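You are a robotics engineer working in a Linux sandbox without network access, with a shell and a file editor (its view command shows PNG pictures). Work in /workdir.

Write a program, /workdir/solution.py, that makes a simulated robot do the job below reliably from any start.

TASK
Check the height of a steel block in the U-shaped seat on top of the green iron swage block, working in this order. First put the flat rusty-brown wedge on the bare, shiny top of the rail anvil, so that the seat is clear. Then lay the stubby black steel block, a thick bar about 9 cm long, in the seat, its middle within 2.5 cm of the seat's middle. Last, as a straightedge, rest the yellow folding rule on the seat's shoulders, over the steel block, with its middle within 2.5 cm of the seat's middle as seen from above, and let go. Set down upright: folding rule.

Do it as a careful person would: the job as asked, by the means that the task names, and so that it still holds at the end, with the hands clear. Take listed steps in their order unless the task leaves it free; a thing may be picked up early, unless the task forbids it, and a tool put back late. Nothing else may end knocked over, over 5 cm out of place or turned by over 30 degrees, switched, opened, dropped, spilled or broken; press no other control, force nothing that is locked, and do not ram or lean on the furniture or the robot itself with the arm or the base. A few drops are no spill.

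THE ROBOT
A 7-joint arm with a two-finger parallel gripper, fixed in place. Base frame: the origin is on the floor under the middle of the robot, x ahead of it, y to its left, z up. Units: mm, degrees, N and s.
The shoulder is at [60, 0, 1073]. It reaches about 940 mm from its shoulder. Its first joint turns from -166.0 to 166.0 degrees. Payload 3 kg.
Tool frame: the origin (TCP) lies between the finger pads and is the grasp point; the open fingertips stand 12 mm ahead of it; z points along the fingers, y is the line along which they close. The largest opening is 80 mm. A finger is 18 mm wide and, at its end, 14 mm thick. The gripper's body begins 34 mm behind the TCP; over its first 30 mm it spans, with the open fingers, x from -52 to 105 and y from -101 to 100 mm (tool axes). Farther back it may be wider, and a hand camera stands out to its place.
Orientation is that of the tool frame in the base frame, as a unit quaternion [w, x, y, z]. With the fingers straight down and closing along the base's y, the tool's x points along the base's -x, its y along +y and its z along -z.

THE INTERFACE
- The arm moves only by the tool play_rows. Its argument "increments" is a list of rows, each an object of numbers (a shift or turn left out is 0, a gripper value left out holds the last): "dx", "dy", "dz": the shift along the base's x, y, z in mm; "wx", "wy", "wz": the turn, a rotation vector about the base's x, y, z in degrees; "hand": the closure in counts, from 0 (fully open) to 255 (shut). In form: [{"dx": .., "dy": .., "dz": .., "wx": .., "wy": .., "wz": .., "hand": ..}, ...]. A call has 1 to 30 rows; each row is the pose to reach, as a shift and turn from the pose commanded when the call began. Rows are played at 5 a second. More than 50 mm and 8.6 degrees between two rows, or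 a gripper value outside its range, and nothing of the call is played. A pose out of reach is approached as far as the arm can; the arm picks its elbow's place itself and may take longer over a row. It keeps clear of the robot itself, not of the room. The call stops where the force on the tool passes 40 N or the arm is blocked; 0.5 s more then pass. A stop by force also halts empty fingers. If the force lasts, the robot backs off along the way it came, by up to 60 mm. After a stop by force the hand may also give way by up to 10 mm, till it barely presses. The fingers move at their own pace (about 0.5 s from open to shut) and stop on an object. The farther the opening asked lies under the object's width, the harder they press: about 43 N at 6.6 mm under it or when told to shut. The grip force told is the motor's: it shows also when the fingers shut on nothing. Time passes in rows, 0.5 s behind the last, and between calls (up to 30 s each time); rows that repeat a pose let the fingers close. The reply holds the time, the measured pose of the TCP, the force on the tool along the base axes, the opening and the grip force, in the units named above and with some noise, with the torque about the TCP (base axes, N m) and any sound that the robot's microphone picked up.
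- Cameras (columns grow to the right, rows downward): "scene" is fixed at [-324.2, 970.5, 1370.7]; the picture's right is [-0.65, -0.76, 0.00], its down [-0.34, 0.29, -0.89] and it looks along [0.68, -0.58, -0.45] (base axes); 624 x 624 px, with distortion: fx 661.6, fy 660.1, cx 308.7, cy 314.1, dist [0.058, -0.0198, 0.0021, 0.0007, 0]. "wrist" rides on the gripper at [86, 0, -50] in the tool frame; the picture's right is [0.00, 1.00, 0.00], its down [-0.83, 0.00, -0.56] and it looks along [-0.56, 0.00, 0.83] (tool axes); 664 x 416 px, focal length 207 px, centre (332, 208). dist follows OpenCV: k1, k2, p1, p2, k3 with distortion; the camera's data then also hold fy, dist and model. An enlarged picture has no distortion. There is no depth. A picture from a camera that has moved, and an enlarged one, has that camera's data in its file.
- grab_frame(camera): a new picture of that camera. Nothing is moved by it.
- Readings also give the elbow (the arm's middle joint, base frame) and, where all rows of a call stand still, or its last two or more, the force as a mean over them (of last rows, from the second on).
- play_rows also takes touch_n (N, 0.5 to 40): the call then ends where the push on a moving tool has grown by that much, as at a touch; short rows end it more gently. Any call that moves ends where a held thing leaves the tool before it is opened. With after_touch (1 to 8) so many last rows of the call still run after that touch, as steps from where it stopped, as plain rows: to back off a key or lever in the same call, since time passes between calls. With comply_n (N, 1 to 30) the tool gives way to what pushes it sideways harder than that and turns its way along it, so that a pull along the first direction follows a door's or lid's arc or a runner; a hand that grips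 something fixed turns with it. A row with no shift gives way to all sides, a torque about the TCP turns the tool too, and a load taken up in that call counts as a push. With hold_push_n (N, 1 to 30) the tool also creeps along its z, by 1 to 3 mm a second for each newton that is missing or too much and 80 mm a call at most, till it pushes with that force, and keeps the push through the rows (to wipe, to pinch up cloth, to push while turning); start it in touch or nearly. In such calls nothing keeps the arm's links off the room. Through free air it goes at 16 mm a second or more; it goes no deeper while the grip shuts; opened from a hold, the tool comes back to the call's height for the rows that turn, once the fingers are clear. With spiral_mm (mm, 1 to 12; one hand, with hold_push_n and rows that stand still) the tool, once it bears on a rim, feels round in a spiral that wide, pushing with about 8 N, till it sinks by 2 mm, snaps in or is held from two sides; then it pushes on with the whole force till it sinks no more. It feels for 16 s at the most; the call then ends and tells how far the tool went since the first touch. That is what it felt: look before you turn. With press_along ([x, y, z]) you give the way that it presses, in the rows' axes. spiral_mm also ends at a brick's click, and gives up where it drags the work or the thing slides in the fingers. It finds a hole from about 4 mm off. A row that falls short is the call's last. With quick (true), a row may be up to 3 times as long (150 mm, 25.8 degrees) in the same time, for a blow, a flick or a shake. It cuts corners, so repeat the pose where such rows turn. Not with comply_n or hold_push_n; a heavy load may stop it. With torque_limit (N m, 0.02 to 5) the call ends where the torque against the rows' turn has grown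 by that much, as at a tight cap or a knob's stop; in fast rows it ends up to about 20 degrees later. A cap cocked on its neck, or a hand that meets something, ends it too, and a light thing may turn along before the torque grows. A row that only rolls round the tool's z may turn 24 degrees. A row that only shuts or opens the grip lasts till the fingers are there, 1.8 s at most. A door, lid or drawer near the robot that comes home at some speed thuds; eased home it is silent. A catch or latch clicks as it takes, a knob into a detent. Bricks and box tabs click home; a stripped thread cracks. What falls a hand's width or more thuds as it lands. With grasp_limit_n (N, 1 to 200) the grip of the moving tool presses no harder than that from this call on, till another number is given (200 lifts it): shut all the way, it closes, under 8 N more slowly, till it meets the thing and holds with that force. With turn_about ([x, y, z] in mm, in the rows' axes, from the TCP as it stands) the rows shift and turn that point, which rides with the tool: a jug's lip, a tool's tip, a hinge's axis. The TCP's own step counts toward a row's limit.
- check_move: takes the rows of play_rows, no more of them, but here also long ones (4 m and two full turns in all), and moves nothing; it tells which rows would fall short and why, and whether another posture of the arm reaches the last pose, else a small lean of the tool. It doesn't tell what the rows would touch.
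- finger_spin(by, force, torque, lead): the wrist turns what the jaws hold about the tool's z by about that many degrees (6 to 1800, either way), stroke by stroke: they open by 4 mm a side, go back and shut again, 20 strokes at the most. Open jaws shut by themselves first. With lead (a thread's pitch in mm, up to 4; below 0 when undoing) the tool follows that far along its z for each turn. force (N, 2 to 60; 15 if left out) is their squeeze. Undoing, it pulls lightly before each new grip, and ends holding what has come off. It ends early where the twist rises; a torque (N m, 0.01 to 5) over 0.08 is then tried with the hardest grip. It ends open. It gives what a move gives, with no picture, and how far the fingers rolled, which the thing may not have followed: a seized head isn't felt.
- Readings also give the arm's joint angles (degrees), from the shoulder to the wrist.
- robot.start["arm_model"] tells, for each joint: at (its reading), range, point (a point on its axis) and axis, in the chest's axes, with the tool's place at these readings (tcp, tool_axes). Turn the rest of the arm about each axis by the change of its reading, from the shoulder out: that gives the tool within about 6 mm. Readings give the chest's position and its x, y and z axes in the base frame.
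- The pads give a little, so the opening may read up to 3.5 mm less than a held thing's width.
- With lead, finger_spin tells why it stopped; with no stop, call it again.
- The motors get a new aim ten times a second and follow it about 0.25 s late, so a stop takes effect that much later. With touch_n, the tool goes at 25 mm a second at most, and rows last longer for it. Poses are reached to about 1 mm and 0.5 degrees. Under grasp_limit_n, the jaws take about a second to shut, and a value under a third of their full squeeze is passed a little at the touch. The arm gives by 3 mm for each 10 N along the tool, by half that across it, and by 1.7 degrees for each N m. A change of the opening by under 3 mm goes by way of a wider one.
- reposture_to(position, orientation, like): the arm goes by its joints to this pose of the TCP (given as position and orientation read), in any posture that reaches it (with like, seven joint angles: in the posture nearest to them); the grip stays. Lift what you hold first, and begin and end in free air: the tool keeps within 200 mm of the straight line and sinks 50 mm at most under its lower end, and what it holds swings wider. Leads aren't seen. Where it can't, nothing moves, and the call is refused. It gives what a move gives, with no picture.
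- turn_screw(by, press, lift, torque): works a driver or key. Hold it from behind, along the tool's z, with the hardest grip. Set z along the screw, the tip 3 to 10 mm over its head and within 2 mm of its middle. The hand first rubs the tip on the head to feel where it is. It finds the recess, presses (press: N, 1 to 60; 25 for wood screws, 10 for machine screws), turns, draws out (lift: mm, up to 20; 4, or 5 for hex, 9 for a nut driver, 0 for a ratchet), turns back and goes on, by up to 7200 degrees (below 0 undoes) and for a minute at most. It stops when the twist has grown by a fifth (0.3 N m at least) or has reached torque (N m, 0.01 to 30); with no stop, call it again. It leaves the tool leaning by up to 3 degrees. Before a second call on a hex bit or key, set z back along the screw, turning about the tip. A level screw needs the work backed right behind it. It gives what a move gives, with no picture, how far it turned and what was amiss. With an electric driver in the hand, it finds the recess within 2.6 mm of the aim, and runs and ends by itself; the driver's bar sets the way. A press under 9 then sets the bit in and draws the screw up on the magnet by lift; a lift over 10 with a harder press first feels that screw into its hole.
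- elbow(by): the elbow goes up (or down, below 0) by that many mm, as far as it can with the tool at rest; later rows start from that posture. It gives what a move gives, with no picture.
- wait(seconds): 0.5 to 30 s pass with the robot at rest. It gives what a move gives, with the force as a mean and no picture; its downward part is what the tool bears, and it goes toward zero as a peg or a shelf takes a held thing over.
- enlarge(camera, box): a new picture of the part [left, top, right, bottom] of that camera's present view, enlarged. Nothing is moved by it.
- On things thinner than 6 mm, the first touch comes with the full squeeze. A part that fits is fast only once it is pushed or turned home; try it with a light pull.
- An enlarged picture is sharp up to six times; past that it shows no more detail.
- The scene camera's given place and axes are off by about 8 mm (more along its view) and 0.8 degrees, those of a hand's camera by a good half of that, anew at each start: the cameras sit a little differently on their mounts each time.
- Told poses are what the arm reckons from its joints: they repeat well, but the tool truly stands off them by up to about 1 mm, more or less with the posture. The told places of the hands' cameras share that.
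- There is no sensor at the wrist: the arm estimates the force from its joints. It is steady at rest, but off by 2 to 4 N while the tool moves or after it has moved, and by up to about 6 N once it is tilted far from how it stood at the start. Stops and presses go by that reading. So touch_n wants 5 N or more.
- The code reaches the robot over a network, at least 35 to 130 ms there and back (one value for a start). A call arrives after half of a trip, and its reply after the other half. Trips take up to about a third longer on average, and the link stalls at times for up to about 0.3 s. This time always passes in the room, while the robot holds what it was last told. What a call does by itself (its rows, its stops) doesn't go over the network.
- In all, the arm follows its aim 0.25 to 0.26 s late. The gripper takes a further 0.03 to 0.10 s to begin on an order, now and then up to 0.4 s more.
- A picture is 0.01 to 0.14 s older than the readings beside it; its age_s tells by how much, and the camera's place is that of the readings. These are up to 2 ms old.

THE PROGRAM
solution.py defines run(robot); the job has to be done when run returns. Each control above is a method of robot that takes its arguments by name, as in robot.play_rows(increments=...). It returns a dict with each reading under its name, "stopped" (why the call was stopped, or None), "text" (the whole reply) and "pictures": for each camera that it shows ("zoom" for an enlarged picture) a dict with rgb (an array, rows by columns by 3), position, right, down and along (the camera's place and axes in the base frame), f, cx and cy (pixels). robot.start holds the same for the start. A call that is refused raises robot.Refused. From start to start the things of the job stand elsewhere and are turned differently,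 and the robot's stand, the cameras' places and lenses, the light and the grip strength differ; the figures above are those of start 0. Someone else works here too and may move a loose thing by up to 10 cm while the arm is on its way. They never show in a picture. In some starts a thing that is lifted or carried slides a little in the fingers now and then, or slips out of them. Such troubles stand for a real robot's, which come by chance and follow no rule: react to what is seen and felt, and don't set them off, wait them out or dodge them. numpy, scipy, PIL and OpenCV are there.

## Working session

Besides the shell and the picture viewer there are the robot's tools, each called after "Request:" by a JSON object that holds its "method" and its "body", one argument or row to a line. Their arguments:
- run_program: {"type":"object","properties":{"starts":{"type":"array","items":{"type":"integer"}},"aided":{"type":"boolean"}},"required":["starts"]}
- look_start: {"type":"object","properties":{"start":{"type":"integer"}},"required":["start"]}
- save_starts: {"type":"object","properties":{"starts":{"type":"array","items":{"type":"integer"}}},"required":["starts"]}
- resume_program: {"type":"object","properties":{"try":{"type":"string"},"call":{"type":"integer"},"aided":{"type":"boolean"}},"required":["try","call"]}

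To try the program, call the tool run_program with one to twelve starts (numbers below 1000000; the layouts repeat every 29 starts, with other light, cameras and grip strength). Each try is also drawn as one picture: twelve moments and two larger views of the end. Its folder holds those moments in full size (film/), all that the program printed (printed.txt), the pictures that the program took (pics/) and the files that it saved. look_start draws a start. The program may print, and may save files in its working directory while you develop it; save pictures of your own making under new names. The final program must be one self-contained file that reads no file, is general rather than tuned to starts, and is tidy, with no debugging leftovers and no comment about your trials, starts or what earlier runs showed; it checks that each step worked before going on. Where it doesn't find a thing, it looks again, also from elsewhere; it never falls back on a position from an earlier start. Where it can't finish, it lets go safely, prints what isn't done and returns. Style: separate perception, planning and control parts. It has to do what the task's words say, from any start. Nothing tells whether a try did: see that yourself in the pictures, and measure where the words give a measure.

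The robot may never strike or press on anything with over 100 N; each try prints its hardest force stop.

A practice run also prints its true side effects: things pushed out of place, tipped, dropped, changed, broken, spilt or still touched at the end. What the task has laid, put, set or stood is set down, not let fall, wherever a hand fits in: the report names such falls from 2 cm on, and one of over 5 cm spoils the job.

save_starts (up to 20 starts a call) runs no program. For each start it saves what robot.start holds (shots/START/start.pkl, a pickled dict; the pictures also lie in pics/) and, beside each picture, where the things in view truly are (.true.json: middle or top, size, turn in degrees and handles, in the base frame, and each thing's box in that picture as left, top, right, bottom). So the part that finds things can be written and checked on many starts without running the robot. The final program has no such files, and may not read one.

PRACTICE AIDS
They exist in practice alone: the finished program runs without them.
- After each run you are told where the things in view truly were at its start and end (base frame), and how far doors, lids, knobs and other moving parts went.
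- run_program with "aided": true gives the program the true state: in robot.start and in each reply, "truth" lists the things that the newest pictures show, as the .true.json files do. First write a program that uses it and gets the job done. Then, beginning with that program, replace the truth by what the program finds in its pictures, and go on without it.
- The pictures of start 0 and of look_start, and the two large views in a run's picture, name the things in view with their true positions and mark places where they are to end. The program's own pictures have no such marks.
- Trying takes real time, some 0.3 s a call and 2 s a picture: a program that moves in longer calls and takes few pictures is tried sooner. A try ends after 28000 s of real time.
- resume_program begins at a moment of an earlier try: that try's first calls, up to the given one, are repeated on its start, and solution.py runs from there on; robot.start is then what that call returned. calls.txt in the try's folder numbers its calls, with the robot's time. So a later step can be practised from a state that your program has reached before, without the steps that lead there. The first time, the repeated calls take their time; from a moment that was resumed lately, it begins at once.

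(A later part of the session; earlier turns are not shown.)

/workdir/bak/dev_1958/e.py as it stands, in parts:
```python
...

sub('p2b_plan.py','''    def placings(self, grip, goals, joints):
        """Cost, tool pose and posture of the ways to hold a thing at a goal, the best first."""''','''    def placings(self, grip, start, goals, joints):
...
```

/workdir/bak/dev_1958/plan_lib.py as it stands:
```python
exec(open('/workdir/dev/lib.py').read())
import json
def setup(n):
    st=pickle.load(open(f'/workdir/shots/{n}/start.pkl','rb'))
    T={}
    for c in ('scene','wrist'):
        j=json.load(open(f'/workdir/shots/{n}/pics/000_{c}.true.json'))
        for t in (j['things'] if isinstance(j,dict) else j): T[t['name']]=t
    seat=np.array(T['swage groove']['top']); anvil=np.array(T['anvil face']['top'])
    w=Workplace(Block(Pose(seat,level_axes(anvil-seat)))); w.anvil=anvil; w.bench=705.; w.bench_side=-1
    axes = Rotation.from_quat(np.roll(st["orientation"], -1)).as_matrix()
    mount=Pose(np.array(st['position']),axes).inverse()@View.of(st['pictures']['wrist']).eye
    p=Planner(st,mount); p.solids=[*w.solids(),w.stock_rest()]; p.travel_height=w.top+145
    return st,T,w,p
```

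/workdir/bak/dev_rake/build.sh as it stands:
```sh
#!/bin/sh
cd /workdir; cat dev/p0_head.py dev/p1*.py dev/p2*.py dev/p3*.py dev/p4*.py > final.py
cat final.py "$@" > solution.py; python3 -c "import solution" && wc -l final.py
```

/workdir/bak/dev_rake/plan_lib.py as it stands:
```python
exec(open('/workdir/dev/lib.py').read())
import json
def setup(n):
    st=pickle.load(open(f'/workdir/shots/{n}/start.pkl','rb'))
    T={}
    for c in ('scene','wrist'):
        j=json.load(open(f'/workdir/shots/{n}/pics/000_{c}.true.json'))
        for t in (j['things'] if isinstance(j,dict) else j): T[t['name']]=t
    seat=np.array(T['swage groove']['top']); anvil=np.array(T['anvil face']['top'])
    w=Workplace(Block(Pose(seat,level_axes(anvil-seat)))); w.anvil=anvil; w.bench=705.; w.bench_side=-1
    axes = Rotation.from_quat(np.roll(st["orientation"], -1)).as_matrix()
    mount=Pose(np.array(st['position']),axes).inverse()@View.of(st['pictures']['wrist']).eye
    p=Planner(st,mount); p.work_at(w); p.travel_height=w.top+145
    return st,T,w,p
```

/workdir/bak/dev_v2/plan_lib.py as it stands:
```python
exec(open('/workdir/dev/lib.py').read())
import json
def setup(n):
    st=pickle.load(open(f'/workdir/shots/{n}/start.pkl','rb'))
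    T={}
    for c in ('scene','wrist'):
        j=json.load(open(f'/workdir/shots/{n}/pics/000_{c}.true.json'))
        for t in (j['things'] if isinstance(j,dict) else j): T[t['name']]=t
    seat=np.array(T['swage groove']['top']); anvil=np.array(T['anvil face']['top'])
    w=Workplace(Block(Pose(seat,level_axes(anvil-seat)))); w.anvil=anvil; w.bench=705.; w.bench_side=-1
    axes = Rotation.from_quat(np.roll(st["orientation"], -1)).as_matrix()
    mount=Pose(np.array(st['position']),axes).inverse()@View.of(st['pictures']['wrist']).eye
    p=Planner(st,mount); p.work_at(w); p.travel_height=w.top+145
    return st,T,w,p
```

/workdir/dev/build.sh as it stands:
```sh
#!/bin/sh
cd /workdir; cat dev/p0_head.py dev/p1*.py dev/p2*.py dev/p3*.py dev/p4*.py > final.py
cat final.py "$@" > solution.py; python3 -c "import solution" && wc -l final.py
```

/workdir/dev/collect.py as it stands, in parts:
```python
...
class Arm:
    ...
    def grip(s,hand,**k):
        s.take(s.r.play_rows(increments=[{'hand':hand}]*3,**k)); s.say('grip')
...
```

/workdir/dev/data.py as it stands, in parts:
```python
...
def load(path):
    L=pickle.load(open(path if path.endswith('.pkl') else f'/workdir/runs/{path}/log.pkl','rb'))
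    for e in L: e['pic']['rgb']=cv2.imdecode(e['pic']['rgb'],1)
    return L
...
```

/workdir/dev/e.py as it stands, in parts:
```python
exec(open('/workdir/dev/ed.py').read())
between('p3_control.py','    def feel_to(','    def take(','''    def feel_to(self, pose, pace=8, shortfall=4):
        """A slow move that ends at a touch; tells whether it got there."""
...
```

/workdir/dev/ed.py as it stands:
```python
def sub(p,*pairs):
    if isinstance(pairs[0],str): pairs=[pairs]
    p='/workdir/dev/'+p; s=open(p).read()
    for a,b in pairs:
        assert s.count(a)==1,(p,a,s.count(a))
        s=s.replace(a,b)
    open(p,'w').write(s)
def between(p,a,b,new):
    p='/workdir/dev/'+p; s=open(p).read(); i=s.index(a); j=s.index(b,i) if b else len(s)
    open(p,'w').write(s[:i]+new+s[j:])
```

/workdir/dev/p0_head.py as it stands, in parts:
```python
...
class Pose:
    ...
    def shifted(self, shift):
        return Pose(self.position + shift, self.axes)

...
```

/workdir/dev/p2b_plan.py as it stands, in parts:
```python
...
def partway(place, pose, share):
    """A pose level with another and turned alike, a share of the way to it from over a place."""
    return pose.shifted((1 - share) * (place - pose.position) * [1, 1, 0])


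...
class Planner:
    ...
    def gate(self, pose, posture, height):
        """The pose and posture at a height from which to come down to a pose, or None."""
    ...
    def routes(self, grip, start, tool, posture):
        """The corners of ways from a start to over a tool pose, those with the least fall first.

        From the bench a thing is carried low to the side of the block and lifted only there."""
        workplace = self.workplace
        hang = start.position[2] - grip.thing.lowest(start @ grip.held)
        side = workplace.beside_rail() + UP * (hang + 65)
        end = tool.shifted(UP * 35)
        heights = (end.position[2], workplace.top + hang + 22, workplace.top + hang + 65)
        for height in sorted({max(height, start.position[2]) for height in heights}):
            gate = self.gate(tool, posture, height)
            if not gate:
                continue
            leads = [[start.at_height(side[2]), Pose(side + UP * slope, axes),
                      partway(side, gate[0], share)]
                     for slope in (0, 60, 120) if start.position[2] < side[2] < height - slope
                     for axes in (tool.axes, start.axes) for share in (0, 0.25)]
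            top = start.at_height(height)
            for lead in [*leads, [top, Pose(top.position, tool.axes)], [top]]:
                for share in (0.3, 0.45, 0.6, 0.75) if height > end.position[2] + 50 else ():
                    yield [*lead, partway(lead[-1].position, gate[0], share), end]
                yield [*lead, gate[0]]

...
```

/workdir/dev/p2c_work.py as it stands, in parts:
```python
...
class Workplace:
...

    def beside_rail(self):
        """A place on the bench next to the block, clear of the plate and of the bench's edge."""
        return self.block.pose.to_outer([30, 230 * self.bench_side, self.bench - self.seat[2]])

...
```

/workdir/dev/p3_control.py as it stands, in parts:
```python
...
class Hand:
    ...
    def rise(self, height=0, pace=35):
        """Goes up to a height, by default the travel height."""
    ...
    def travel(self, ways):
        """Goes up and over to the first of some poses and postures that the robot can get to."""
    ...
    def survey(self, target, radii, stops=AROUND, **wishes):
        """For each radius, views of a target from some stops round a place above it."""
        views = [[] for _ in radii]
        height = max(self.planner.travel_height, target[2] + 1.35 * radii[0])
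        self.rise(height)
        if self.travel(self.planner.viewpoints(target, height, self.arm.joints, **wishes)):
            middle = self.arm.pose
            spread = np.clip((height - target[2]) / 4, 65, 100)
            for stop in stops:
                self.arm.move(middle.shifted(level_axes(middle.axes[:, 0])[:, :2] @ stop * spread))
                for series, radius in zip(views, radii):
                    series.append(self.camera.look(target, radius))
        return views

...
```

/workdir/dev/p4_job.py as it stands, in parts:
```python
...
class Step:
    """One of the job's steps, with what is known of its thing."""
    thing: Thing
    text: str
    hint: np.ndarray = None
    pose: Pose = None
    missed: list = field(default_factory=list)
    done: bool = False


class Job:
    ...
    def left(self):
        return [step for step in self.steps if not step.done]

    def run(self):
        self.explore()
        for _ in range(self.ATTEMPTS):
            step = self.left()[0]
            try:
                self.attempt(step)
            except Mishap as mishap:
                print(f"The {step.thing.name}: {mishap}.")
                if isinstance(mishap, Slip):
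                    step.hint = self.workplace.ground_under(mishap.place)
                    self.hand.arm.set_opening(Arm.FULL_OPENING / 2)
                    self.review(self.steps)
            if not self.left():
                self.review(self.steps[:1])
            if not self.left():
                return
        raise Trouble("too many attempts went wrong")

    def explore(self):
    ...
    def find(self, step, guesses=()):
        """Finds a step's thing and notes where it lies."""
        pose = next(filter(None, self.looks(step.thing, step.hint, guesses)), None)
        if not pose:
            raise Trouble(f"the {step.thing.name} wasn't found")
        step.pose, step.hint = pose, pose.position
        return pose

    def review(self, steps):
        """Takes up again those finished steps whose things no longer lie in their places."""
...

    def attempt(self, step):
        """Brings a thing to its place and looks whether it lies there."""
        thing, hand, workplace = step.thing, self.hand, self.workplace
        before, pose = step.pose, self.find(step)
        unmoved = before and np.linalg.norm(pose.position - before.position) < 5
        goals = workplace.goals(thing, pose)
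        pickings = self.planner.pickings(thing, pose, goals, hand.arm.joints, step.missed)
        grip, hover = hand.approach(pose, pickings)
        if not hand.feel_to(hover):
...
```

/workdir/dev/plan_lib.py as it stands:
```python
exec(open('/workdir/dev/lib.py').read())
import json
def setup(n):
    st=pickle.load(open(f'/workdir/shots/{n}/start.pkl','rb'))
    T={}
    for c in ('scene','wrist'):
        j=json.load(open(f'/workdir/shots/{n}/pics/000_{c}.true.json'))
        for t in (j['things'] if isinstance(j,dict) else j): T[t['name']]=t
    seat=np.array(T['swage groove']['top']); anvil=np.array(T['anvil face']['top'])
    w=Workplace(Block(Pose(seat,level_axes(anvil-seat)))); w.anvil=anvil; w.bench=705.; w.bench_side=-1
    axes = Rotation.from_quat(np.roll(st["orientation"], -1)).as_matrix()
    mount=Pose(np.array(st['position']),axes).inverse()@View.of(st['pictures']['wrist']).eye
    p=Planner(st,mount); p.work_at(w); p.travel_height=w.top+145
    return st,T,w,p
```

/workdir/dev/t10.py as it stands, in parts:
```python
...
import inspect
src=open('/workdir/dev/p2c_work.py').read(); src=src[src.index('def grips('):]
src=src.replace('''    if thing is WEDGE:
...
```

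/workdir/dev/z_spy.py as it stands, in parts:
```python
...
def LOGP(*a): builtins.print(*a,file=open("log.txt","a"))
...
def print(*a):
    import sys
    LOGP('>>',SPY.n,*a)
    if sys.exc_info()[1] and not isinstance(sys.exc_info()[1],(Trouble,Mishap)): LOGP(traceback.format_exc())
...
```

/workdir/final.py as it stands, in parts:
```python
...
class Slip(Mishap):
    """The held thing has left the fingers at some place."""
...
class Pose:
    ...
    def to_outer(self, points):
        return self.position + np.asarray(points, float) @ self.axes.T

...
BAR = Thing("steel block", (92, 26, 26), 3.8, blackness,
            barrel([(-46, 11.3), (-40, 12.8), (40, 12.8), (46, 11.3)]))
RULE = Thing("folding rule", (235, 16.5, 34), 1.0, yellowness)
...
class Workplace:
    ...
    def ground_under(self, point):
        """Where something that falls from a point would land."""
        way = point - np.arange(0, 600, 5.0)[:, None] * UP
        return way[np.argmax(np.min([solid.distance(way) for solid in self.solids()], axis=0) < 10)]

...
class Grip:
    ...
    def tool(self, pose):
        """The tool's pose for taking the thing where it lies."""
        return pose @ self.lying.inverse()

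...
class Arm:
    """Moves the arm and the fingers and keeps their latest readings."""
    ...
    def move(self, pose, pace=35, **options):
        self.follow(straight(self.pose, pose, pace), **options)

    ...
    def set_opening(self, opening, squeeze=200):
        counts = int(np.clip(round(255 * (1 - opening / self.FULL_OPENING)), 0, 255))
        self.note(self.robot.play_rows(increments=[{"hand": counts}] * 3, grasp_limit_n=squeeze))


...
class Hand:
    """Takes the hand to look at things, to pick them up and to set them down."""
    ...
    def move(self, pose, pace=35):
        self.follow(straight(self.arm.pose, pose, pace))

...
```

```bash
cd /workdir; python3 - <<'E'
exec(open('dev/ed.py').read())
sub('p2b_plan.py',('''        From the bench a thing is carried low to the side of the block and lifted only there."""''',
'''        From the bench a thing is carried low to the side of the block and lifted only there.
        On its way down from the block it keeps to the bench's side, away from the open floor."""'''),
('''                    yield [*lead, partway(lead[-1].position, gate[0], share), end]''',
'''                    corner = partway(lead[-1].position, gate[0], share)
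                    yield [*lead, corner.shifted(28 * workplace.toward_bench()), end]'''))
sub('p2c_work.py',('''    def beside_rail(self):''','''    def toward_bench(self):
        return self.block.pose.axes[:, 1] * self.bench_side

    def beside_rail(self):'''))
E
dev/build.sh; export OMP_NUM_THREADS=1; (timeout 500 python3 dev/t10.py A-25 > /tmp/r1.txt 2>&1 &) ; timeout 500 python3 dev/mc.py 0 2 5 6 10 12 15 17 | grep wedge; sleep 45; grep -v "0. 1. 0.\|1.  0.\]" /tmp/r1.txt | grep -v None | cut -c1-170
cat dev/data.py
```

```text
1615 final.py
0 wedge [-4.2  0.   6.7] lean 10 skew [0. 0. 0.] 32 2.4+0.1s [-1 -1 41] [-1 -1 61] [-1 -1 61] [ 86 -26 61] [217  0 -83] rows 17
2 wedge [-6.9  0.   4.7] lean 10 skew [0. 0. 0.] 32 6.0+1.0s [-4 -4 40] [-4 -4 60] [-4 -4 60] [ 94 -30 60] [214  0 -84] rows 17
5 wedge [-1.5  0.   8.7] lean 10 skew [0. 0. 0.] 32 3.2+0.1s [ 0 1 43] [ 0 1 63] [ 0 1 63] [ 89 -23 63] [220  0 -81] rows 17
6 wedge [-4.2  0.   6.7] lean 10 skew [0. 0. 0.] 32 2.7+0.1s [-1 -1 41] [-1 -1 61] [-1 -1 61] [ 86 -26 61] [217  0 -83] rows 17
10 wedge [-1.5  0.   8.7] lean 10 skew [0. 0. 0.] 32 2.6+0.1s [ 0 0 43] [ 0 0 63] [ 0 0 63] [ 99 -28 63] [220  0 -81] rows 17
12 wedge [-6.9  0.   4.7] lean 10 skew [0. 0. 0.] 32 6.0+1.0s [-4 -3 40] [-4 -3 60] [-4 -3 60] [ 94 -30 60] [214  0 -84] rows 17
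15 wedge [-6.9  0.   4.7] lean 10 skew [0. 0. 0.] 32 3.0+0.2s [-4 -4 40] [-4 -4 60] [-4 -4 60] [ 94 -30 60] [214  0 -84] rows 17
17 wedge [-6.9  0.   4.7] lean 10 skew [0. 0. 0.] 32 3.0+0.2s [-4 -4 40] [-4 -4 60] [-4 -4 60] [ 94 -30 60] [214  0 -84] rows 17
A-25 flange 16 [  71.  -71. -268.] yaw 147 [-0.  0.  1.] r 636 (array([17.,  0., 36.]), array([ 28.,  -0., -28.]))
A-25 plate 1 [ 106.  -99. -268.] yaw 11 [-0.  0.  1.] r 769 (array([26.,  0., 31.]), array([-20.,   0.,  35.]))
A-25 plate 14 [ 199. -130. -268.] yaw 151 [-0.  0.  1.] r 871 (array([-36.,   0., -17.]), array([-39.,   0.,  39.]))
A-25 plate 18 [ -22.  -97. -268.] yaw 170 [-0. -0.  1.] r 696 (array([18.,  0., 26.]), array([ 28.,   0., -48.]))
A-25 bench 14 [ 156. -165. -277.] yaw 172 [-0.  0.  1.] r 857 (array([-36.,  -0., -17.]), array([-14.,  -0.,  14.]))
A-25 plate 13 [ 127. -100. -268.] yaw 173 [-0.  0.  1.] r 760 (array([-26.,   0.,  17.]), array([-10.,   0., -54.]))
A-25 plate 9 [ 138.  109. -265.] yaw 140 [-0.1  0.1  1. ] r 664 (array([-39.,   0.,  -9.]), array([-28.,   0.,  48.]))
SUM A-25 Counter({False: np.float64(26.150473362994155), True: np.float64(5.669613575904158)})
import pickle,cv2,numpy as np
def load(path):
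    L=pickle.load(open(path if path.endswith('.pkl') else f'/workdir/runs/{path}/log.pkl','rb'))
    for e in L: e['pic']['rgb']=cv2.imdecode(e['pic']['rgb'],1)
    return L
def sheet(ims,cols,name,scale=1):
    H=max(i.shape[0] for i in ims);W=max(i.shape[1] for i in ims)
    ims=[cv2.copyMakeBorder(i if i.ndim==3 else cv2.cvtColor(i,8),0,H-i.shape[0],0,W-i.shape[1],0) for i in ims]
    while len(ims)%cols: ims.append(np.zeros_like(ims[0]))
    im=np.vstack([np.hstack(ims[k:k+cols]) for k in range(0,len(ims),cols)])
    if scale!=1: im=cv2.resize(im,None,fx=scale,fy=scale,interpolation=cv2.INTER_AREA)
    cv2.imwrite(f'/workdir/v/{name}.png',im[:,:,::-1])
```

```bash
cd /workdir; python3 - <<'E'
exec(open('dev/ed.py').read())
sub('p4_job.py',('''    missed: list = field(default_factory=list)
    done: bool = False
''','''    missed: list = field(default_factory=list)
    fallen: bool = False
    done: bool = False
'''),
('''            try:
                self.attempt(step)
            except Mishap as mishap:
                print(f"The {step.thing.name}: {mishap}.")
                if isinstance(mishap, Slip):
                    step.hint = self.workplace.ground_under(mishap.place)
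                    self.hand.arm.set_opening(Arm.FULL_OPENING / 2)
                    self.review(self.steps)
            if not self.left():
                self.review(self.steps[:1])
            if not self.left():
                return
''','''            try:
                if step.fallen:
                    self.look_after_fall(step)
                else:
                    self.attempt(step)
            except Mishap as mishap:
                print(f"The {step.thing.name}: {mishap}.")
                if isinstance(mishap, Slip):
                    step.fallen, step.hint = True, self.workplace.ground_under(mishap.place)
            if not self.left():
                self.review(self.steps[:1])
            if not self.left():
                return
'''),
('''    def attempt(self, step):''','''    def look_after_fall(self, step):
        """Finds a fallen thing and looks whether it has disturbed the others that it leaves open."""
        self.hand.arm.set_opening(Arm.FULL_OPENING / 2)
        covers_seat = self.find(step).position[2] > self.workplace.seat[2]
        self.review(self.steps[:1] if covers_seat else self.steps)
        step.fallen = False

    def attempt(self, step):'''))
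E
cat > dev/z_top.py <<'E'

# ---- dev overlay: let things fall over their places, to practise the recovery
_carry2=Hand.carry
def _c2(h,goals):
    w=h.planner.workplace; a=h.arm; grip=h.grip
    if grip.thing in h.due and len(goals)>1:
        h.due.remove(grip.thing); tool=_carry2(h,goals); off=tool.position-(tool@grip.held).position
        at=lambda *p: Pose(w.block.pose.to_outer(p)+off,tool.axes)
        if grip.thing is BAR: p=(RNG.uniform(-8,8),RNG.uniform(-35,-10),60)
        else: p=(RNG.uniform(-10,10),RNG.uniform(-22,0),70)
        h.move(at(*p)); a.set_opening(50); h.grip=None
        LOGP('FALL',np.round(p))
        raise Slip(at(*p).position)
    return _carry2(h,goals)
Hand.carry=_c2
def _jr(j):
    global RNG
    RNG=np.random.default_rng(int(SPY.start['pictures']['wrist']['rgb'].sum()))
    j.hand.due=[BAR,RULE,RULE]; _jrun(j)
_jrun=Job.run
Job.run=_jr
E
dev/build.sh dev/z_spy.py dev/z_top.py; awk 'length>100' final.py
```

```text
1624 final.py
        """Finds a fallen thing and looks whether it has disturbed the others that it leaves open."""
```

Request:
{"method": "run_program", "body": {
  "starts": [262,267,273,281],
  "aided": true
}}

```text
start 262: the program ran to its end; ended at 581 s after 364 calls; force stops 0; side effects: none; picture: runs/028_start262/film.png
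truly, at the start (base frame, mm): rusty wedge middle [240.0, 516.0, 1019.0], turned 135.0 degrees; anvil face top [235.0, 735.0, 845.0], turned 92.0 degrees; stubby steel bar middle [477.0, 542.0, 718.0], turned 135.0 degrees; swage groove top [241.0, 515.0, 985.0], turned 92.0 degrees; folding rule middle [721.0, 297.0, 722.0], turned 135.0 degrees; swage block middle [241.0, 494.0, 931.0], turned 92.0 degrees
truly, at the end (base frame, mm): rusty wedge middle [233.0, 733.0, 849.0], turned 92.0 degrees; anvil face top [235.0, 735.0, 845.0], turned 92.0 degrees; stubby steel bar middle [231.0, 515.0, 997.0], turned -178.0 degrees; swage groove top [241.0, 515.0, 985.0], turned 92.0 degrees; folding rule middle [242.0, 511.0, 1032.0], turned 92.0 degrees; swage block middle [241.0, 494.0, 930.0], turned 92.0 degrees
truly, parts that move: chain link turns from 0 (shut) to 80 (open) degrees: 2 at the start, 2 to 2 on the way, 2 at the end; chain link turns from 0 (shut) to 80 (open) degrees: 2 at the start, 2 to 2 on the way, 2 at the end; chain link turns from 0 (shut) to 80 (open) degrees: -1 at the start, -1 to -1 on the way, -1 at the end; chain link turns from 0 (shut) to 80 (open) degrees: 5.3 at the start, 5.3 to 5.3 on the way, 5.3 at the end; chain link turns from 0 (shut) to 80 (open) degrees: 2 at the start, 2 to 2 on the way, 2 at the end; chain link turns from 0 (shut) to 80 (open) degrees: -5 at the start, -5 to -5 on the way, -5 at the end; chain link turns from 0 (shut) to 80 (open) degrees: -0.8 at the start, -0.8 to -0.8 on the way, -0.8 at the end; chain link turns from 0 (shut) to 80 (open) degrees: 2.5 at the start, 2.5 to 2.5 on the way, 2.5 at the end

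start 267: the program ran to its end; ended at 675 s after 489 calls; force stops 0; side effects: none; picture: runs/028_start267/film.png
truly, at the start (base frame, mm): rusty wedge middle [240.0, 516.0, 1019.0], turned 135.0 degrees; anvil face top [235.0, 735.0, 845.0], turned 92.0 degrees; stubby steel bar middle [477.0, 542.0, 718.0], turned 135.0 degrees; swage groove top [241.0, 515.0, 985.0], turned 92.0 degrees; folding rule middle [721.0, 297.0, 722.0], turned 135.0 degrees; swage block middle [241.0, 494.0, 931.0], turned 92.0 degrees
truly, at the end (base frame, mm): rusty wedge middle [232.0, 733.0, 849.0], turned 92.0 degrees; anvil face top [235.0, 735.0, 845.0], turned 92.0 degrees; stubby steel bar middle [249.0, 516.0, 997.0], turned -178.0 degrees; swage groove top [241.0, 515.0, 985.0], turned 92.0 degrees; folding rule middle [241.0, 511.0, 1032.0], turned 92.0 degrees; swage block middle [241.0, 494.0, 930.0], turned 92.0 degrees
truly, parts that move: chain link turns from 0 (shut) to 80 (open) degrees: 2 at the start, 2 to 7.6 on the way, 7.6 at the end; chain link turns from 0 (shut) to 80 (open) degrees: -6.9 at the start, -6.9 to -6.9 on the way, -6.9 at the end; chain link turns from 0 (shut) to 80 (open) degrees: 5.3 at the start, 5.3 to 5.3 on the way, 5.3 at the end; chain link turns from 0 (shut) to 80 (open) degrees: -1 at the start, -1 to -1 on the way, -1 at the end; chain link turns from 0 (shut) to 80 (open) degrees: 1.7 at the start, 1.7 to 1.7 on the way, 1.7 at the end; chain link turns from 0 (shut) to 80 (open) degrees: 2.5 at the start, 2.5 to 2.5 on the way, 2.5 at the end; chain link turns from 0 (shut) to 80 (open) degrees: -5 at the start, -5 to -5 on the way, -5 at the end; chain link turns from 0 (shut) to 80 (open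) degrees: 2 at the start, 2 to 2 on the way, 2 at the end

start 273: the program ran to its end; ended at 478 s after 313 calls; force stops 0; side effects: none; picture: runs/028_start273/film.png
truly, at the start (base frame, mm): rusty wedge middle [485.0, 45.0, 1019.0], turned 90.0 degrees; anvil face top [636.0, 204.0, 845.0], turned 47.0 degrees; stubby steel bar middle [670.0, -104.0, 718.0], turned 90.0 degrees; swage groove top [485.0, 45.0, 985.0], turned 47.0 degrees; folding rule middle [670.0, -450.0, 722.0], turned 90.0 degrees; swage block middle [470.0, 29.0, 931.0], turned 47.0 degrees; chain link middle [385.0, -107.0, 752.0], turned to 2.0 degrees (shut 0.0, open 80.0); chain link middle [385.0, -120.0, 746.0], turned to -6.9 degrees (shut 0.0, open 80.0); chain link middle [411.0, -111.0, 742.0], turned to 5.3 degrees (shut 0.0, open 80.0); chain link middle [443.0, -100.0, 738.0], turned to -1.0 degrees (shut 0.0, open 80.0)
truly, at the end (base frame, mm): rusty wedge middle [634.0, 203.0, 849.0], turned 47.0 degrees; anvil face top [636.0, 204.0, 845.0], turned 47.0 degrees; stubby steel bar middle [495.0, 35.0, 997.0], turned 137.0 degrees; swage groove top [485.0, 45.0, 985.0], turned 47.0 degrees; folding rule middle [481.0, 40.0, 1032.0], turned 47.0 degrees; swage block middle [470.0, 29.0, 930.0], turned 47.0 degrees
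truly, parts that move: chain link turns from 0 (shut) to 80 (open) degrees: 2 at the start, 2 to 2 on the way, 2 at the end; chain link turns from 0 (shut) to 80 (open) degrees: -6.9 at the start, -6.9 to -6.9 on the way, -6.9 at the end; chain link turns from 0 (shut) to 80 (open) degrees: 5.3 at the start, 5.3 to 5.3 on the way, 5.3 at the end; chain link turns from 0 (shut) to 80 (open) degrees: -1 at the start, -1 to -1 on the way, -1 at the end; chain link turns from 0 (shut) to 80 (open) degrees: 2 at the start, 0 to 2 on the way, 0 at the end; chain link turns from 0 (shut) to 80 (open) degrees: 0 at the start, 0 to 0 on the way, 0 at the end; chain link turns from 0 (shut) to 80 (open) degrees: -3.7 at the start, -3.7 to -3.7 on the way, -3.7 at the end; chain link turns from 0 (shut) to 80 (open) degrees: 2 at the start, 2 to 2 on the way, 2 at the end

start 281: the program ran to its end; ended at 460 s after 312 calls; force stops 0; side effects: none; picture: runs/028_start281/film.png
truly, at the start (base frame, mm): rusty wedge middle [410.0, -346.0, 1019.0], turned 45.0 degrees; anvil face top [629.0, -341.0, 845.0], turned 2.0 degrees; stubby steel bar middle [436.0, -583.0, 718.0], turned 45.0 degrees; swage groove top [409.0, -347.0, 985.0], turned 2.0 degrees; folding rule middle [191.0, -827.0, 722.0], turned 45.0 degrees; swage block middle [388.0, -347.0, 931.0], turned 2.0 degrees
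truly, at the end (base frame, mm): rusty wedge middle [629.0, -339.0, 849.0], turned 2.0 degrees; anvil face top [629.0, -341.0, 845.0], turned 2.0 degrees; stubby steel bar middle [410.0, -360.0, 997.0], turned 92.0 degrees; swage groove top [409.0, -347.0, 985.0], turned 2.0 degrees; folding rule middle [405.0, -347.0, 1032.0], turned 2.0 degrees; swage block middle [388.0, -347.0, 930.0], turned 2.0 degrees
truly, parts that move: chain link turns from 0 (shut) to 80 (open) degrees: 1.7 at the start, 1.7 to 1.7 on the way, 1.7 at the end; chain link turns from 0 (shut) to 80 (open) degrees: -1 at the start, -1 to -1 on the way, -1 at the end; chain link turns from 0 (shut) to 80 (open) degrees: 2.5 at the start, 2.5 to 2.5 on the way, 2.5 at the end; chain link turns from 0 (shut) to 80 (open) degrees: -5 at the start, -5 to -5 on the way, -5 at the end; chain link turns from 0 (shut) to 80 (open) degrees: 2 at the start, 2 to 2 on the way, 2 at the end; chain link turns from 0 (shut) to 80 (open) degrees: -0.8 at the start, -0.8 to -0.8 on the way, -0.8 at the end; chain link turns from 0 (shut) to 80 (open) degrees: -3.7 at the start, -3.7 to -3.7 on the way, -3.7 at the end; chain link turns from 0 (shut) to 80 (open) degrees: 0 at the start, 0 to 0 on the way, 0 at the end
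```

```bash
cd /workdir; for d in runs/028_*; do echo == $d; sed -n '/FALL/,$p' $d/log.txt | grep -v "route\|measure\| carry \|  stop.* set \|REFUSED" | cut -c1-125 | awk '!/locate/ || $6>0.4 || $7>0.4' | head -48; done
```

```text
== runs/028_start262
FALL [ -3. -27.  60.]
>> 138 The steel block: it slipped out of the fingers.
153 153 239 locate steel block 0.19 [-142.  -86. -269.] err [171.4 267.6  -2.   72.   -0.   -0. ] tilt 45
162 162 248 locate steel block 0.54 [ 139. -233. -266.] err [-0.3  0.7  1.3  0.3 -0.   0. ] tilt 45
175 175 263 locate steel block 0.59 [ 139. -233. -264.] err [-0.   0.2  3.2  0.3 -0.   0. ] tilt 45
184 184 274 confirm wedge 4 0.66 err [-1.2 -0.1  2.9 -0.5 -0.   0. ] tilt 0
197 197 284 locate steel block 0.58 [ 139. -233. -264.] err [-0.3  0.1  3.4  0.3 -0.   0. ] tilt 45
202 202 317 confirm steel block 1 0.38 err [-0.3 -0.1 -0.4  0.4 -0.   0. ] tilt 45
202 205 324 take True steel block held [29.8  0.3  1.7] lean 0 open 48.0 w 25.9 29.5 q [  36   79   43   58  -51   59 -109] r
220 220 356 locate steel block 0.54 [ 2.  9. 15.] err [-0.5 -1.   3.   0.1 -0.  -0. ] tilt 47
233 233 369 locate folding rule 0.53 [-233. -473. -263.] err [ 0.5 -0.6  0.2 -0.1  0.  -0. ] tilt 0
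246 246 381 locate folding rule 0.64 [-234. -473. -263.] err [-0.3 -0.5  0.3 -0.2 -0.   0. ] tilt 0
246 246 381 scale_outward [0. 0. 1.] [39, 38, 34, 40]
251 251 402 confirm folding rule 1 0.46 err [-0.3 -0.6 -0.2 -0.2  0.   0. ] tilt 0
251 254 409 take True folding rule held [49.8  0.1  2.9] lean 0 open 42.5 w 16.7 30.0 q [  26   58    2   82   -2   40 -106] 
FALL [ -8. -13.  70.]
>> 260 The folding rule: it slipped out of the fingers.
271 271 435 locate folding rule 0.62 [-10. -16.  45.] err [ 1.1 -1.  -2.2 -0.5  0.   0. ] tilt 2
271 271 435 scale_outward [ 0. -0.  1.] [40, 40, 40, 41]
280 280 447 confirm wedge 4 0.70 err [-1.2 -0.1  2.9 -0.3 -0.   0. ] tilt 0
290 290 459 locate folding rule 0.57 [-10. -17.  44.] err [ 1.1 -1.8 -3.1 -0.9 -0.   0. ] tilt 2
290 290 459 scale_outward [0. 0. 1.] [37, 45, 37, 40]
295 295 472 confirm folding rule 1 0.17 NO err [ 1.1 -1.8 -3.1 -0.9 -0.   0. ] tilt 2
295 298 482 take True folding rule held [0.  0.6 3.3] lean 0 open 42.5 w 16.9 8.9 q [ 68   2   0 123   0  56 -19] room [51.]
FALL [-7. -8. 70.]
>> 302 The folding rule: it slipped out of the fingers.
313 313 500 locate folding rule 0.60 [-6. -9. 46.] err [ 2.1 -0.2 -0.5  0.1  0.   0. ] tilt 2
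313 313 500 scale_outward [ 0. -0.  1.] [40, 39, 38, 41]
322 322 513 confirm wedge 4 0.71 err [-1.2 -0.3  2.9 -0.3 -0.   0. ] tilt 0
332 332 524 locate folding rule 0.61 [-7. -9. 45.] err [ 1.5 -0.5 -1.7 -0.1  0.  -0. ] tilt 2
332 332 524 scale_outward [-0. -0.  1.] [39, 47, 38, 40]
337 337 538 confirm folding rule 1 0.17 NO err [ 1.5 -0.5 -1.7 -0.1  0.  -0. ] tilt 2
337 340 547 take True folding rule held [ 0.9 -0.1  4.4] lean 10 open 42.5 w 16.9 9.1 q [ 66  -3   3 130   6  43 -28] room [5
355 355 568 locate folding rule 0.62 [-3. -2. 45.] err [ 1.  -0.5 -1.7 -0.2  0.  -0. ] tilt 2
355 355 568 scale_outward [-0. -0.  1.] [39, 45, 38, 41]
364 364 580 confirm wedge 4 0.71 err [-1.2 -0.2  2.9 -0.3 -0.   0. ] tilt 0
>> 364 Done.
END rusty  [ 218.    0. -136.] 0 0 stubby [ 1. 10. 12.] 90 47 foldin [-4. -1. 47.] 0 2
== runs/028_start267
FALL [  6. -30.  60.]
>> 106 The steel block: it slipped out of the fingers.
121 121 180 locate steel block 0.15 [  25. -103. -272.] err [ 151.1 -197.4   -5.8   79.3    0.     0. ] tilt 180
130 130 189 locate steel block 0.23 [  11.  -96. -264.] err [ 165.3 -189.5    1.6   72.     0.    -0. ] tilt 180
>> 131 The steel block: the arm fell short (out of reach).
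145 145 202 locate steel block 0.20 [ -93.  -96. -271.] err [ 221.3 -101.9   -5.2   36.9   -0.     0. ] tilt 180
154 154 213 locate steel block 0.22 [-209.  -95. -275.] err [285.5  -5.4  -8.8 -33.    0.   -0. ] tilt 180
>> 155 The steel block: the arm fell short (out of reach).
169 169 225 locate steel block 0.22 [ -94.  -97. -267.] err [ 221.  -101.    -0.8   41.    -0.     0. ] tilt 180
178 178 236 locate steel block 0.23 [  10.  -96. -266.] err [ 165.2 -188.9    0.1   71.7   -0.    -0. ] tilt 180
188 188 247 locate steel block 0.17 [119. -11.  31.] err [ 177.9 -326.4  297.    58.6   -0.     0. ] tilt 180
197 197 258 locate steel block 0.26 [ 267.   17. -138.] err [ 120.9 -466.2  128.1   47.9    0.    -0. ] tilt 180
206 206 269 locate steel block 0.31 [ 286.   91. -269.] err [ 172.4 -522.4   -3.2   76.6    0.     0. ] tilt 180
219 219 281 locate steel block 0.20 [ 286.   89. -271.] err [ 171.6 -521.3   -5.    80.6    0.    -0. ] tilt 180
219 219 281 locate steel block 0.20 [ 182.  107. -265.] err [ 242.1 -443.7    0.4   16.2    0.     0. ] tilt 180
228 228 294 locate steel block 0.30 [-208.  -95. -271.] err [284.5  -6.1  -5.4 -33.1  -0.    0. ] tilt 180
241 241 305 locate steel block 0.33 [-208.  -79. -270.] err [297.7 -15.2  -4.1 -32.9  -0.   -0. ] tilt 180
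241 241 305 locate steel block 0.25 [-208.  -46. -271.] err [325.9 -32.8  -4.7 -32.9  -0.    0. ] tilt 180
250 250 318 locate steel block 0.32 [ 268.  -18. -135.] err [  91.2 -448.2  131.    63.     0.     0. ] tilt 180
259 259 328 locate steel block 0.24 [ 268.   16. -133.] err [ 119.  -466.5  132.3   46.5    0.    -0. ] tilt 180
259 259 328 locate steel block 0.27 [ 558. -114. -270.] err [-147.1 -639.7   -3.8  -81.9    0.     0. ] tilt 180
268 268 340 locate steel block 0.66 [ -60. -337. -264.] err [ 1.2  0.4  1.3  0.6  0.  -0. ] tilt 180
281 281 351 locate steel block 0.64 [ -60. -337. -263.] err [ 1.1  0.2  2.7  0.4 -0.  -0. ] tilt 180
290 290 361 confirm wedge 4 0.60 err [-0.   1.2  0.9 -0.5 -0.   0. ] tilt 0
303 303 371 locate steel block 0.65 [ -60. -337. -263.] err [ 1.1  0.3  2.5  0.5 -0.   0. ] tilt 180
308 308 399 confirm steel block 1 0.24 err [ 1.1  0.3 -1.4  1.  -0.   0. ] tilt 180
308 311 406 take True steel block held [-30.2  -0.6   1.7] lean 0 open 48.0 w 24.5 36.9 q [  40   62    2   74   -3   44 -173
326 326 433 locate steel block 0.69 [  1. -11.  16.] err [ 0.8 -0.2  2.8 -0.4 -0.  -0. ] tilt 179
339 339 445 locate folding rule 0.63 [-235. -471. -261.] err [ 1.2  0.   0.3  0.  -0.  -0.1] tilt 0
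352 352 457 locate folding rule 0.58 [-236. -471. -262.] err [ 0.7  0.2  0.2  0.  -0.  -0.1] tilt 0
352 352 457 scale_outward [-0. -0.  1.] [31, 35, 32, 33]
357 357 477 confirm folding rule 1 0.26 err [ 0.7 -0.9 -1.1 -0.1  0.  -0.1] tilt 0
357 360 485 take True folding rule held [50.  -0.4  2.9] lean 0 open 42.5 w 16.8 26.4 q [  26   58    2   83   -3   40 -106] 
FALL [  7. -19.  70.]
>> 366 The folding rule: it slipped out of the fingers.
377 377 508 locate folding rule 0.10 [ -75.  -60. -131.] err [ -79.4  -41.3 -179.1   -2.5    0.    90. ] tilt 2
386 386 521 locate folding rule 0.60 [  5. -19.  48.] err [ 0.4 -0.2  0.2  0.   2.  -0.4] tilt 2
396 396 536 locate folding rule 0.57 [  5. -19.  49.] err [ 0.9  0.1  0.6  0.3  2.  -0.4] tilt 2
396 396 536 scale_outward [-0. -0.  1.] [36, 40, 34, 36]
405 405 548 confirm wedge 4 0.64 err [-0.1  0.8  0.9 -0.4 -0.   0. ] tilt 0
415 415 558 locate folding rule 0.58 [  6. -18.  48.] err [ 1.5  0.2 -0.7  0.5  0.  -0.1] tilt 2
415 415 558 scale_outward [-0. -0.  1.] [36, 39, 33, 36]
420 420 572 confirm folding rule 1 0.12 NO err [ 1.5  0.2 -0.7  0.5  0.  -0.1] tilt 2
420 423 580 take True folding rule held [1.  0.1 4.2] lean 9 open 42.5 w 16.8 11.1 q [ 65   0   3 127   6  44 -28] room [58.]
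FALL [  9. -18.  70.]
>> 427 The folding rule: it slipped out of the fingers.
438 438 598 locate folding rule 0.57 [ 10. -18.  48.] err [ 2.  -0.1 -0.3  0.2  0.  -0. ] tilt 2
438 438 598 scale_outward [-0. -0.  1.] [36, 43, 34, 36]
== runs/028_start273
FALL [ -8. -21.  60.]
>> 107 The steel block: it slipped out of the fingers.
122 122 191 locate steel block 0.23 [ -13. -112. -269.] err [ -88.3   19.8 -279.9   86.8    0.    -0. ] tilt 94
131 131 201 locate steel block 0.59 [  1. -22.  14.] err [ 0.4 -0.9  2.4 -1.2  0.  -0. ] tilt 94
140 140 211 locate steel block 0.56 [  1. -22.  15.] err [ 0.5 -0.7  3.4 -0.6  5.   0. ] tilt 94
149 149 221 confirm wedge 4 0.65 err [-0.1  0.1  1.9 -0.4 -0.  -0. ] tilt 0
158 158 230 locate steel block 0.52 [  1. -22.  16.] err [ 1.  -0.6  4.7 -0.9  4.7  0. ] tilt 94
163 163 242 confirm steel block 1 0.61 err [ 1.  -0.5  4.7 -0.6  4.7  0. ] tilt 94
163 166 249 take True steel block held [26.8  0.3 13.8] lean 24 open 48.0 w 26.1 44.8 q [ -1   2  -3 125  14  74  29] room [3
182 182 269 locate steel block 0.64 [  1. -14.  15.] err [-0.1 -0.2  3.3 -0.4  0.   0. ] tilt 91
195 195 282 locate folding rule 0.69 [-233. -473. -264.] err [ 1.3 -0.7 -0.2  0.  -0.   0. ] tilt 0
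195 195 282 scale_outward [0. 0. 1.] [38, 39, 37, 40]
200 200 303 confirm folding rule 1 0.39 err [ 1.3 -0.2  0.8  0.1 -0.   0. ] tilt 0
200 203 312 take True folding rule held [23.8  0.1  8.7] lean 9 open 42.5 w 16.8 17.6 q [ -34   61    0   76  -14   38 -113] 
FALL [-5. -2. 70.]
>> 209 The folding rule: it slipped out of the fingers.
220 220 336 locate folding rule 0.62 [-10.  -3.  44.] err [ 1.9 -0.9 -2.2 -0.2  0.  -0. ] tilt 2
220 220 336 scale_outward [-0. -0.  1.] [39, 38, 40, 41]
229 229 350 confirm wedge 4 0.66 err [-0.1  0.7  1.9 -0.1 -0.   0. ] tilt 0
239 239 361 locate folding rule 0.57 [-10.  -2.  46.] err [ 2.3 -0.2 -0.5  0.2  0.   0. ] tilt 2
239 239 361 scale_outward [-0. -0.  1.] [40, 41, 40, 43]
244 244 375 confirm folding rule 1 0.22 err [ 2.3 -0.6 -0.5  0.   0.   0. ] tilt 2
244 247 384 take True folding rule held [-0.1 -0.1  2.9] lean 0 open 42.5 w 17.1 8.0 q [  6 -20  -1 145   0  54 -42] room [53
FALL [ 7. -1. 70.]
>> 251 The folding rule: it slipped out of the fingers.
262 262 401 locate folding rule 0.63 [ 6. -2. 46.] err [ 1.9 -0.5 -0.6 -0.1  0.  -0. ] tilt 2
262 262 401 scale_outward [-0. -0.  1.] [40, 39, 38, 41]
271 271 414 confirm wedge 4 0.66 err [-0.1  0.7  1.9 -0.2 -0.   0. ] tilt 0
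281 281 424 locate folding rule 0.62 [ 6. -2. 46.] err [ 1.7 -0.2 -0.2  0.1  0.   0. ] tilt 2
281 281 424 scale_outward [-0. -0.  1.] [42, 39, 42, 41]
286 286 438 confirm folding rule 1 0.25 err [ 1.7 -0.6 -0.2 -0.3  0.   0. ] tilt 2
286 289 447 take True folding rule held [0.8 0.3 4.7] lean 9 open 42.5 w 16.8 8.9 q [  6 -21  -1 148   9  46 -48] room [57.]
304 304 466 locate folding rule 0.64 [-3. -1. 44.] err [ 2.3 -0.6 -2.3 -0.3  0.   0. ] tilt 2
304 304 466 scale_outward [ 0. -0.  1.] [39, 40, 39, 40]
313 313 478 confirm wedge 4 0.67 err [-0.1  0.8  1.9 -0.2 -0.   0. ] tilt 0
>> 313 Done.
END rusty  [ 218.   -1. -137.] 0 0 stubby [  1. -14.  11.] 90 91 foldin [-5. -0. 46.] 0 2
== runs/028_start281
FALL [ -7. -14.  60.]
>> 107 The steel block: it slipped out of the fingers.
122 122 180 locate steel block 0.20 [ -13. -110. -267.] err [ -96.6   13.  -280.3   89.7    0.    -0. ] tilt 88
131 131 190 locate steel block 0.56 [  0. -12.  14.] err [ 1.2 -0.3  1.3 -0.4  0.   0. ] tilt 88
140 140 201 locate steel block 0.59 [  0. -13.  14.] err [ 0.9 -0.2  1.4 -1.   0.   0. ] tilt 88
149 149 212 confirm wedge 4 0.59 err [-0.2  1.   0.1 -1.  -0.   0. ] tilt 0
158 158 220 locate steel block 0.52 [ -0. -13.  15.] err [ 0.7  0.4  2.4 -0.8  0.  -0. ] tilt 88
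163 163 233 confirm steel block 1 0.46 err [ 0.7 -0.3  2.4 -0.6  0.  -0. ] tilt 88
163 166 240 take True steel block held [26.7  0.2 13.6] lean 20 open 48.0 w 25.9 37.1 q [-48   9  -4 115  13  73  30] room [3
181 181 259 locate steel block 0.59 [  1. -12.  15.] err [ 1.5 -0.4  2.4 -0.6  0.   0. ] tilt 89
194 194 272 locate folding rule 0.62 [-235. -473. -263.] err [-0.1 -1.4 -0.9 -0.  -0.  -0.1] tilt 0
194 194 272 scale_outward [-0.  0.  1.] [30, 30, 25, 30]
199 199 293 confirm folding rule 1 0.56 err [-0.1 -0.8  0.5 -0.1 -0.  -0.1] tilt 0
199 202 300 take True folding rule held [45.1 -0.  22.4] lean 20 open 42.5 w 16.8 26.2 q [ -75   76   -1   48  -22   47 -106]
FALL [ -1. -16.  70.]
>> 208 The folding rule: it slipped out of the fingers.
219 219 324 locate folding rule 0.58 [  0. -17.  46.] err [ 1.  -0.4 -1.9  0.1  0.  -0. ] tilt 2
219 219 324 scale_outward [-0.  0.  1.] [33, 32, 32, 33]
228 228 336 confirm wedge 4 0.58 err [-0.2  1.   0.1 -1.  -0.   0. ] tilt 0
238 238 345 locate folding rule 0.59 [ -0. -17.  46.] err [ 0.8 -0.4 -1.7  0.   0.  -0. ] tilt 2
238 238 345 scale_outward [-0.  0.  1.] [33, 32, 31, 32]
243 243 359 confirm folding rule 1 0.06 NO err [ 0.8 -0.4 -1.7  0.   0.  -0. ] tilt 2
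243 246 367 take True folding rule held [ 0.6 -0.2  4.8] lean 10 open 42.5 w 17.1 7.8 q [-44  -8  -4 136  10  46 -56] room [5
FALL [  5. -11.  70.]
>> 250 The folding rule: it slipped out of the fingers.
261 261 384 locate folding rule 0.54 [  5. -12.  46.] err [ 0.8  0.1 -1.6 -0.   0.  -0. ] tilt 2
261 261 384 scale_outward [-0.  0.  1.] [35, 34, 36, 34]
270 270 397 confirm wedge 4 0.59 err [-0.2  1.   0.1 -1.  -0.   0. ] tilt 0
280 280 407 locate folding rule 0.59 [  5. -12.  47.] err [ 1.  -0.  -1.3 -0.2  0.  -0. ] tilt 2
280 280 407 scale_outward [-0.  0.  1.] [33, 33, 31, 33]
285 285 420 confirm folding rule 1 0.08 NO err [ 1.  -0.  -1.3 -0.2  0.  -0. ] tilt 2
285 288 429 take True folding rule held [1.3 0.2 4.4] lean 9 open 42.5 w 16.8 11.4 q [-43  -8  -4 135   9  47 -55] room [58.]
303 303 447 locate folding rule 0.60 [-3. -1. 47.] err [ 1.  -0.3 -1.   0.3  0.  -0. ] tilt 2
303 303 447 scale_outward [-0.  0.  1.] [33, 33, 32, 33]
312 312 459 confirm wedge 4 0.60 err [-0.2  1.1  0.1 -1.  -0.   0. ] tilt 0
>> 312 Done.
END rusty  [ 220.   -1. -135.] 180 0 stubby [  0. -14.  13.] 90 89 foldin [-4. -0. 48.] 180 2
```

```bash
cd /workdir; sed -n '/^>> 106/,/^>> 155/p' runs/028_start267/log.txt | grep -v locate | cut -c1-200; sed -n 121,135p runs/028_start267/calls.txt | tr '\n' ';'; python3 - <<'E'
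exec(open('/workdir/dev/plan_lib.py').read())
L=load('028_start267')
for e in L:
    if 118<e['n']<160: print(e['n'],e['tag'],e['tool'][0],e['tool'][1][:,2].round(2))
E
grep -c "fell short" runs/02[1-8]_*/log.txt | grep -v ":0"; grep -h "fell short" runs/02[1-8]_*/log.txt | cut -c1-100
```

```text
>> 106 The steel block: it slipped out of the fingers.
>> 131 The steel block: the arm fell short (out of reach).
>> 155 The steel block: the arm fell short (out of reach).
121 180.8 s enlarge;122 183.8 s reposture_to;123 185.3 s play_rows;124 185.4 s enlarge;125 187.2 s play_rows;126 187.2 s enlarge;127 188.9 s play_rows;128 188.9 s enlarge;129 189.9 s play_rows;130 189.9 s enlarge;131 193.5 s play_rows;132 194.6 s play_rows;133 196.6 s reposture_to;134 198.2 s play_rows;135 198.3 s enlarge;120 inspect:steel block [ 422.6  524.4 1158. ] [-0.6 -0.  -0.8]
121 inspect:steel block [ 422.6  524.4 1158. ] [-0.6 -0.  -0.8]
124 find:steel block [ 374.7  444.9 1158.6] [-0.5 -0.2 -0.8]
126 find:steel block [ 266.2  510.9 1158.8] [-0.5 -0.2 -0.8]
128 find:steel block [ 299.2  612.5 1159.6] [-0.5 -0.2 -0.8]
130 find:steel block [ 308.7  607.3 1158.9] [-0.5 -0.2 -0.8]
135 inspect:steel block [ 374.   444.8 1159.2] [-0.5 -0.2 -0.8]
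136 inspect:steel block [ 374.   444.8 1159.2] [-0.5 -0.2 -0.8]
138 inspect:steel block [ 266.1  512.  1158.3] [-0.5 -0.2 -0.8]
139 inspect:steel block [ 266.1  512.  1158.3] [-0.5 -0.2 -0.8]
141 inspect:steel block [ 300.4  612.  1158. ] [-0.5 -0.2 -0.8]
142 inspect:steel block [ 300.4  612.  1158. ] [-0.5 -0.2 -0.8]
144 inspect:steel block [ 308.9  607.6 1157.2] [-0.5 -0.2 -0.8]
145 inspect:steel block [ 308.9  607.6 1157.2] [-0.5 -0.2 -0.8]
148 find:steel block [ 374.5  444.8 1159.1] [-0.5 -0.2 -0.8]
150 find:steel block [ 265.8  511.4 1159. ] [-0.5 -0.2 -0.8]
152 find:steel block [ 300.3  612.  1157.6] [-0.5 -0.2 -0.8]
154 find:steel block [ 308.2  606.7 1157.4] [-0.5 -0.2 -0.8]
159 inspect:steel block [ 374.9  444.8 1158.6] [-0.5 -0.2 -0.8]
runs/027_start263/log.txt:1
runs/027_start266/log.txt:1
runs/028_start267/log.txt:2
>> 485 The folding rule: the arm fell short (out of reach).
>> 258 The folding rule: the arm fell short (out of reach).
>> 131 The steel block: the arm fell short (out of reach).
>> 155 The steel block: the arm fell short (out of reach).
```

```bash
cd /workdir; python3 - <<'E'
exec(open('dev/ed.py').read())
sub('p4_job.py','''"""Finds a fallen thing and looks whether it has disturbed the others that it leaves open."""''','''"""Finds a fallen thing and looks whether it has disturbed those that it doesn't cover."""''')
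sub('p3_control.py','''        self.rise(height)
        if self.travel(self.planner.viewpoints''','''        with suppress(Mishap):
            self.rise(height)
        if self.travel(self.planner.viewpoints''')
E
dev/build.sh; awk 'length>100' solution.py; cp solution.py bak/solution_v3.py
```

```text
1625 final.py
```

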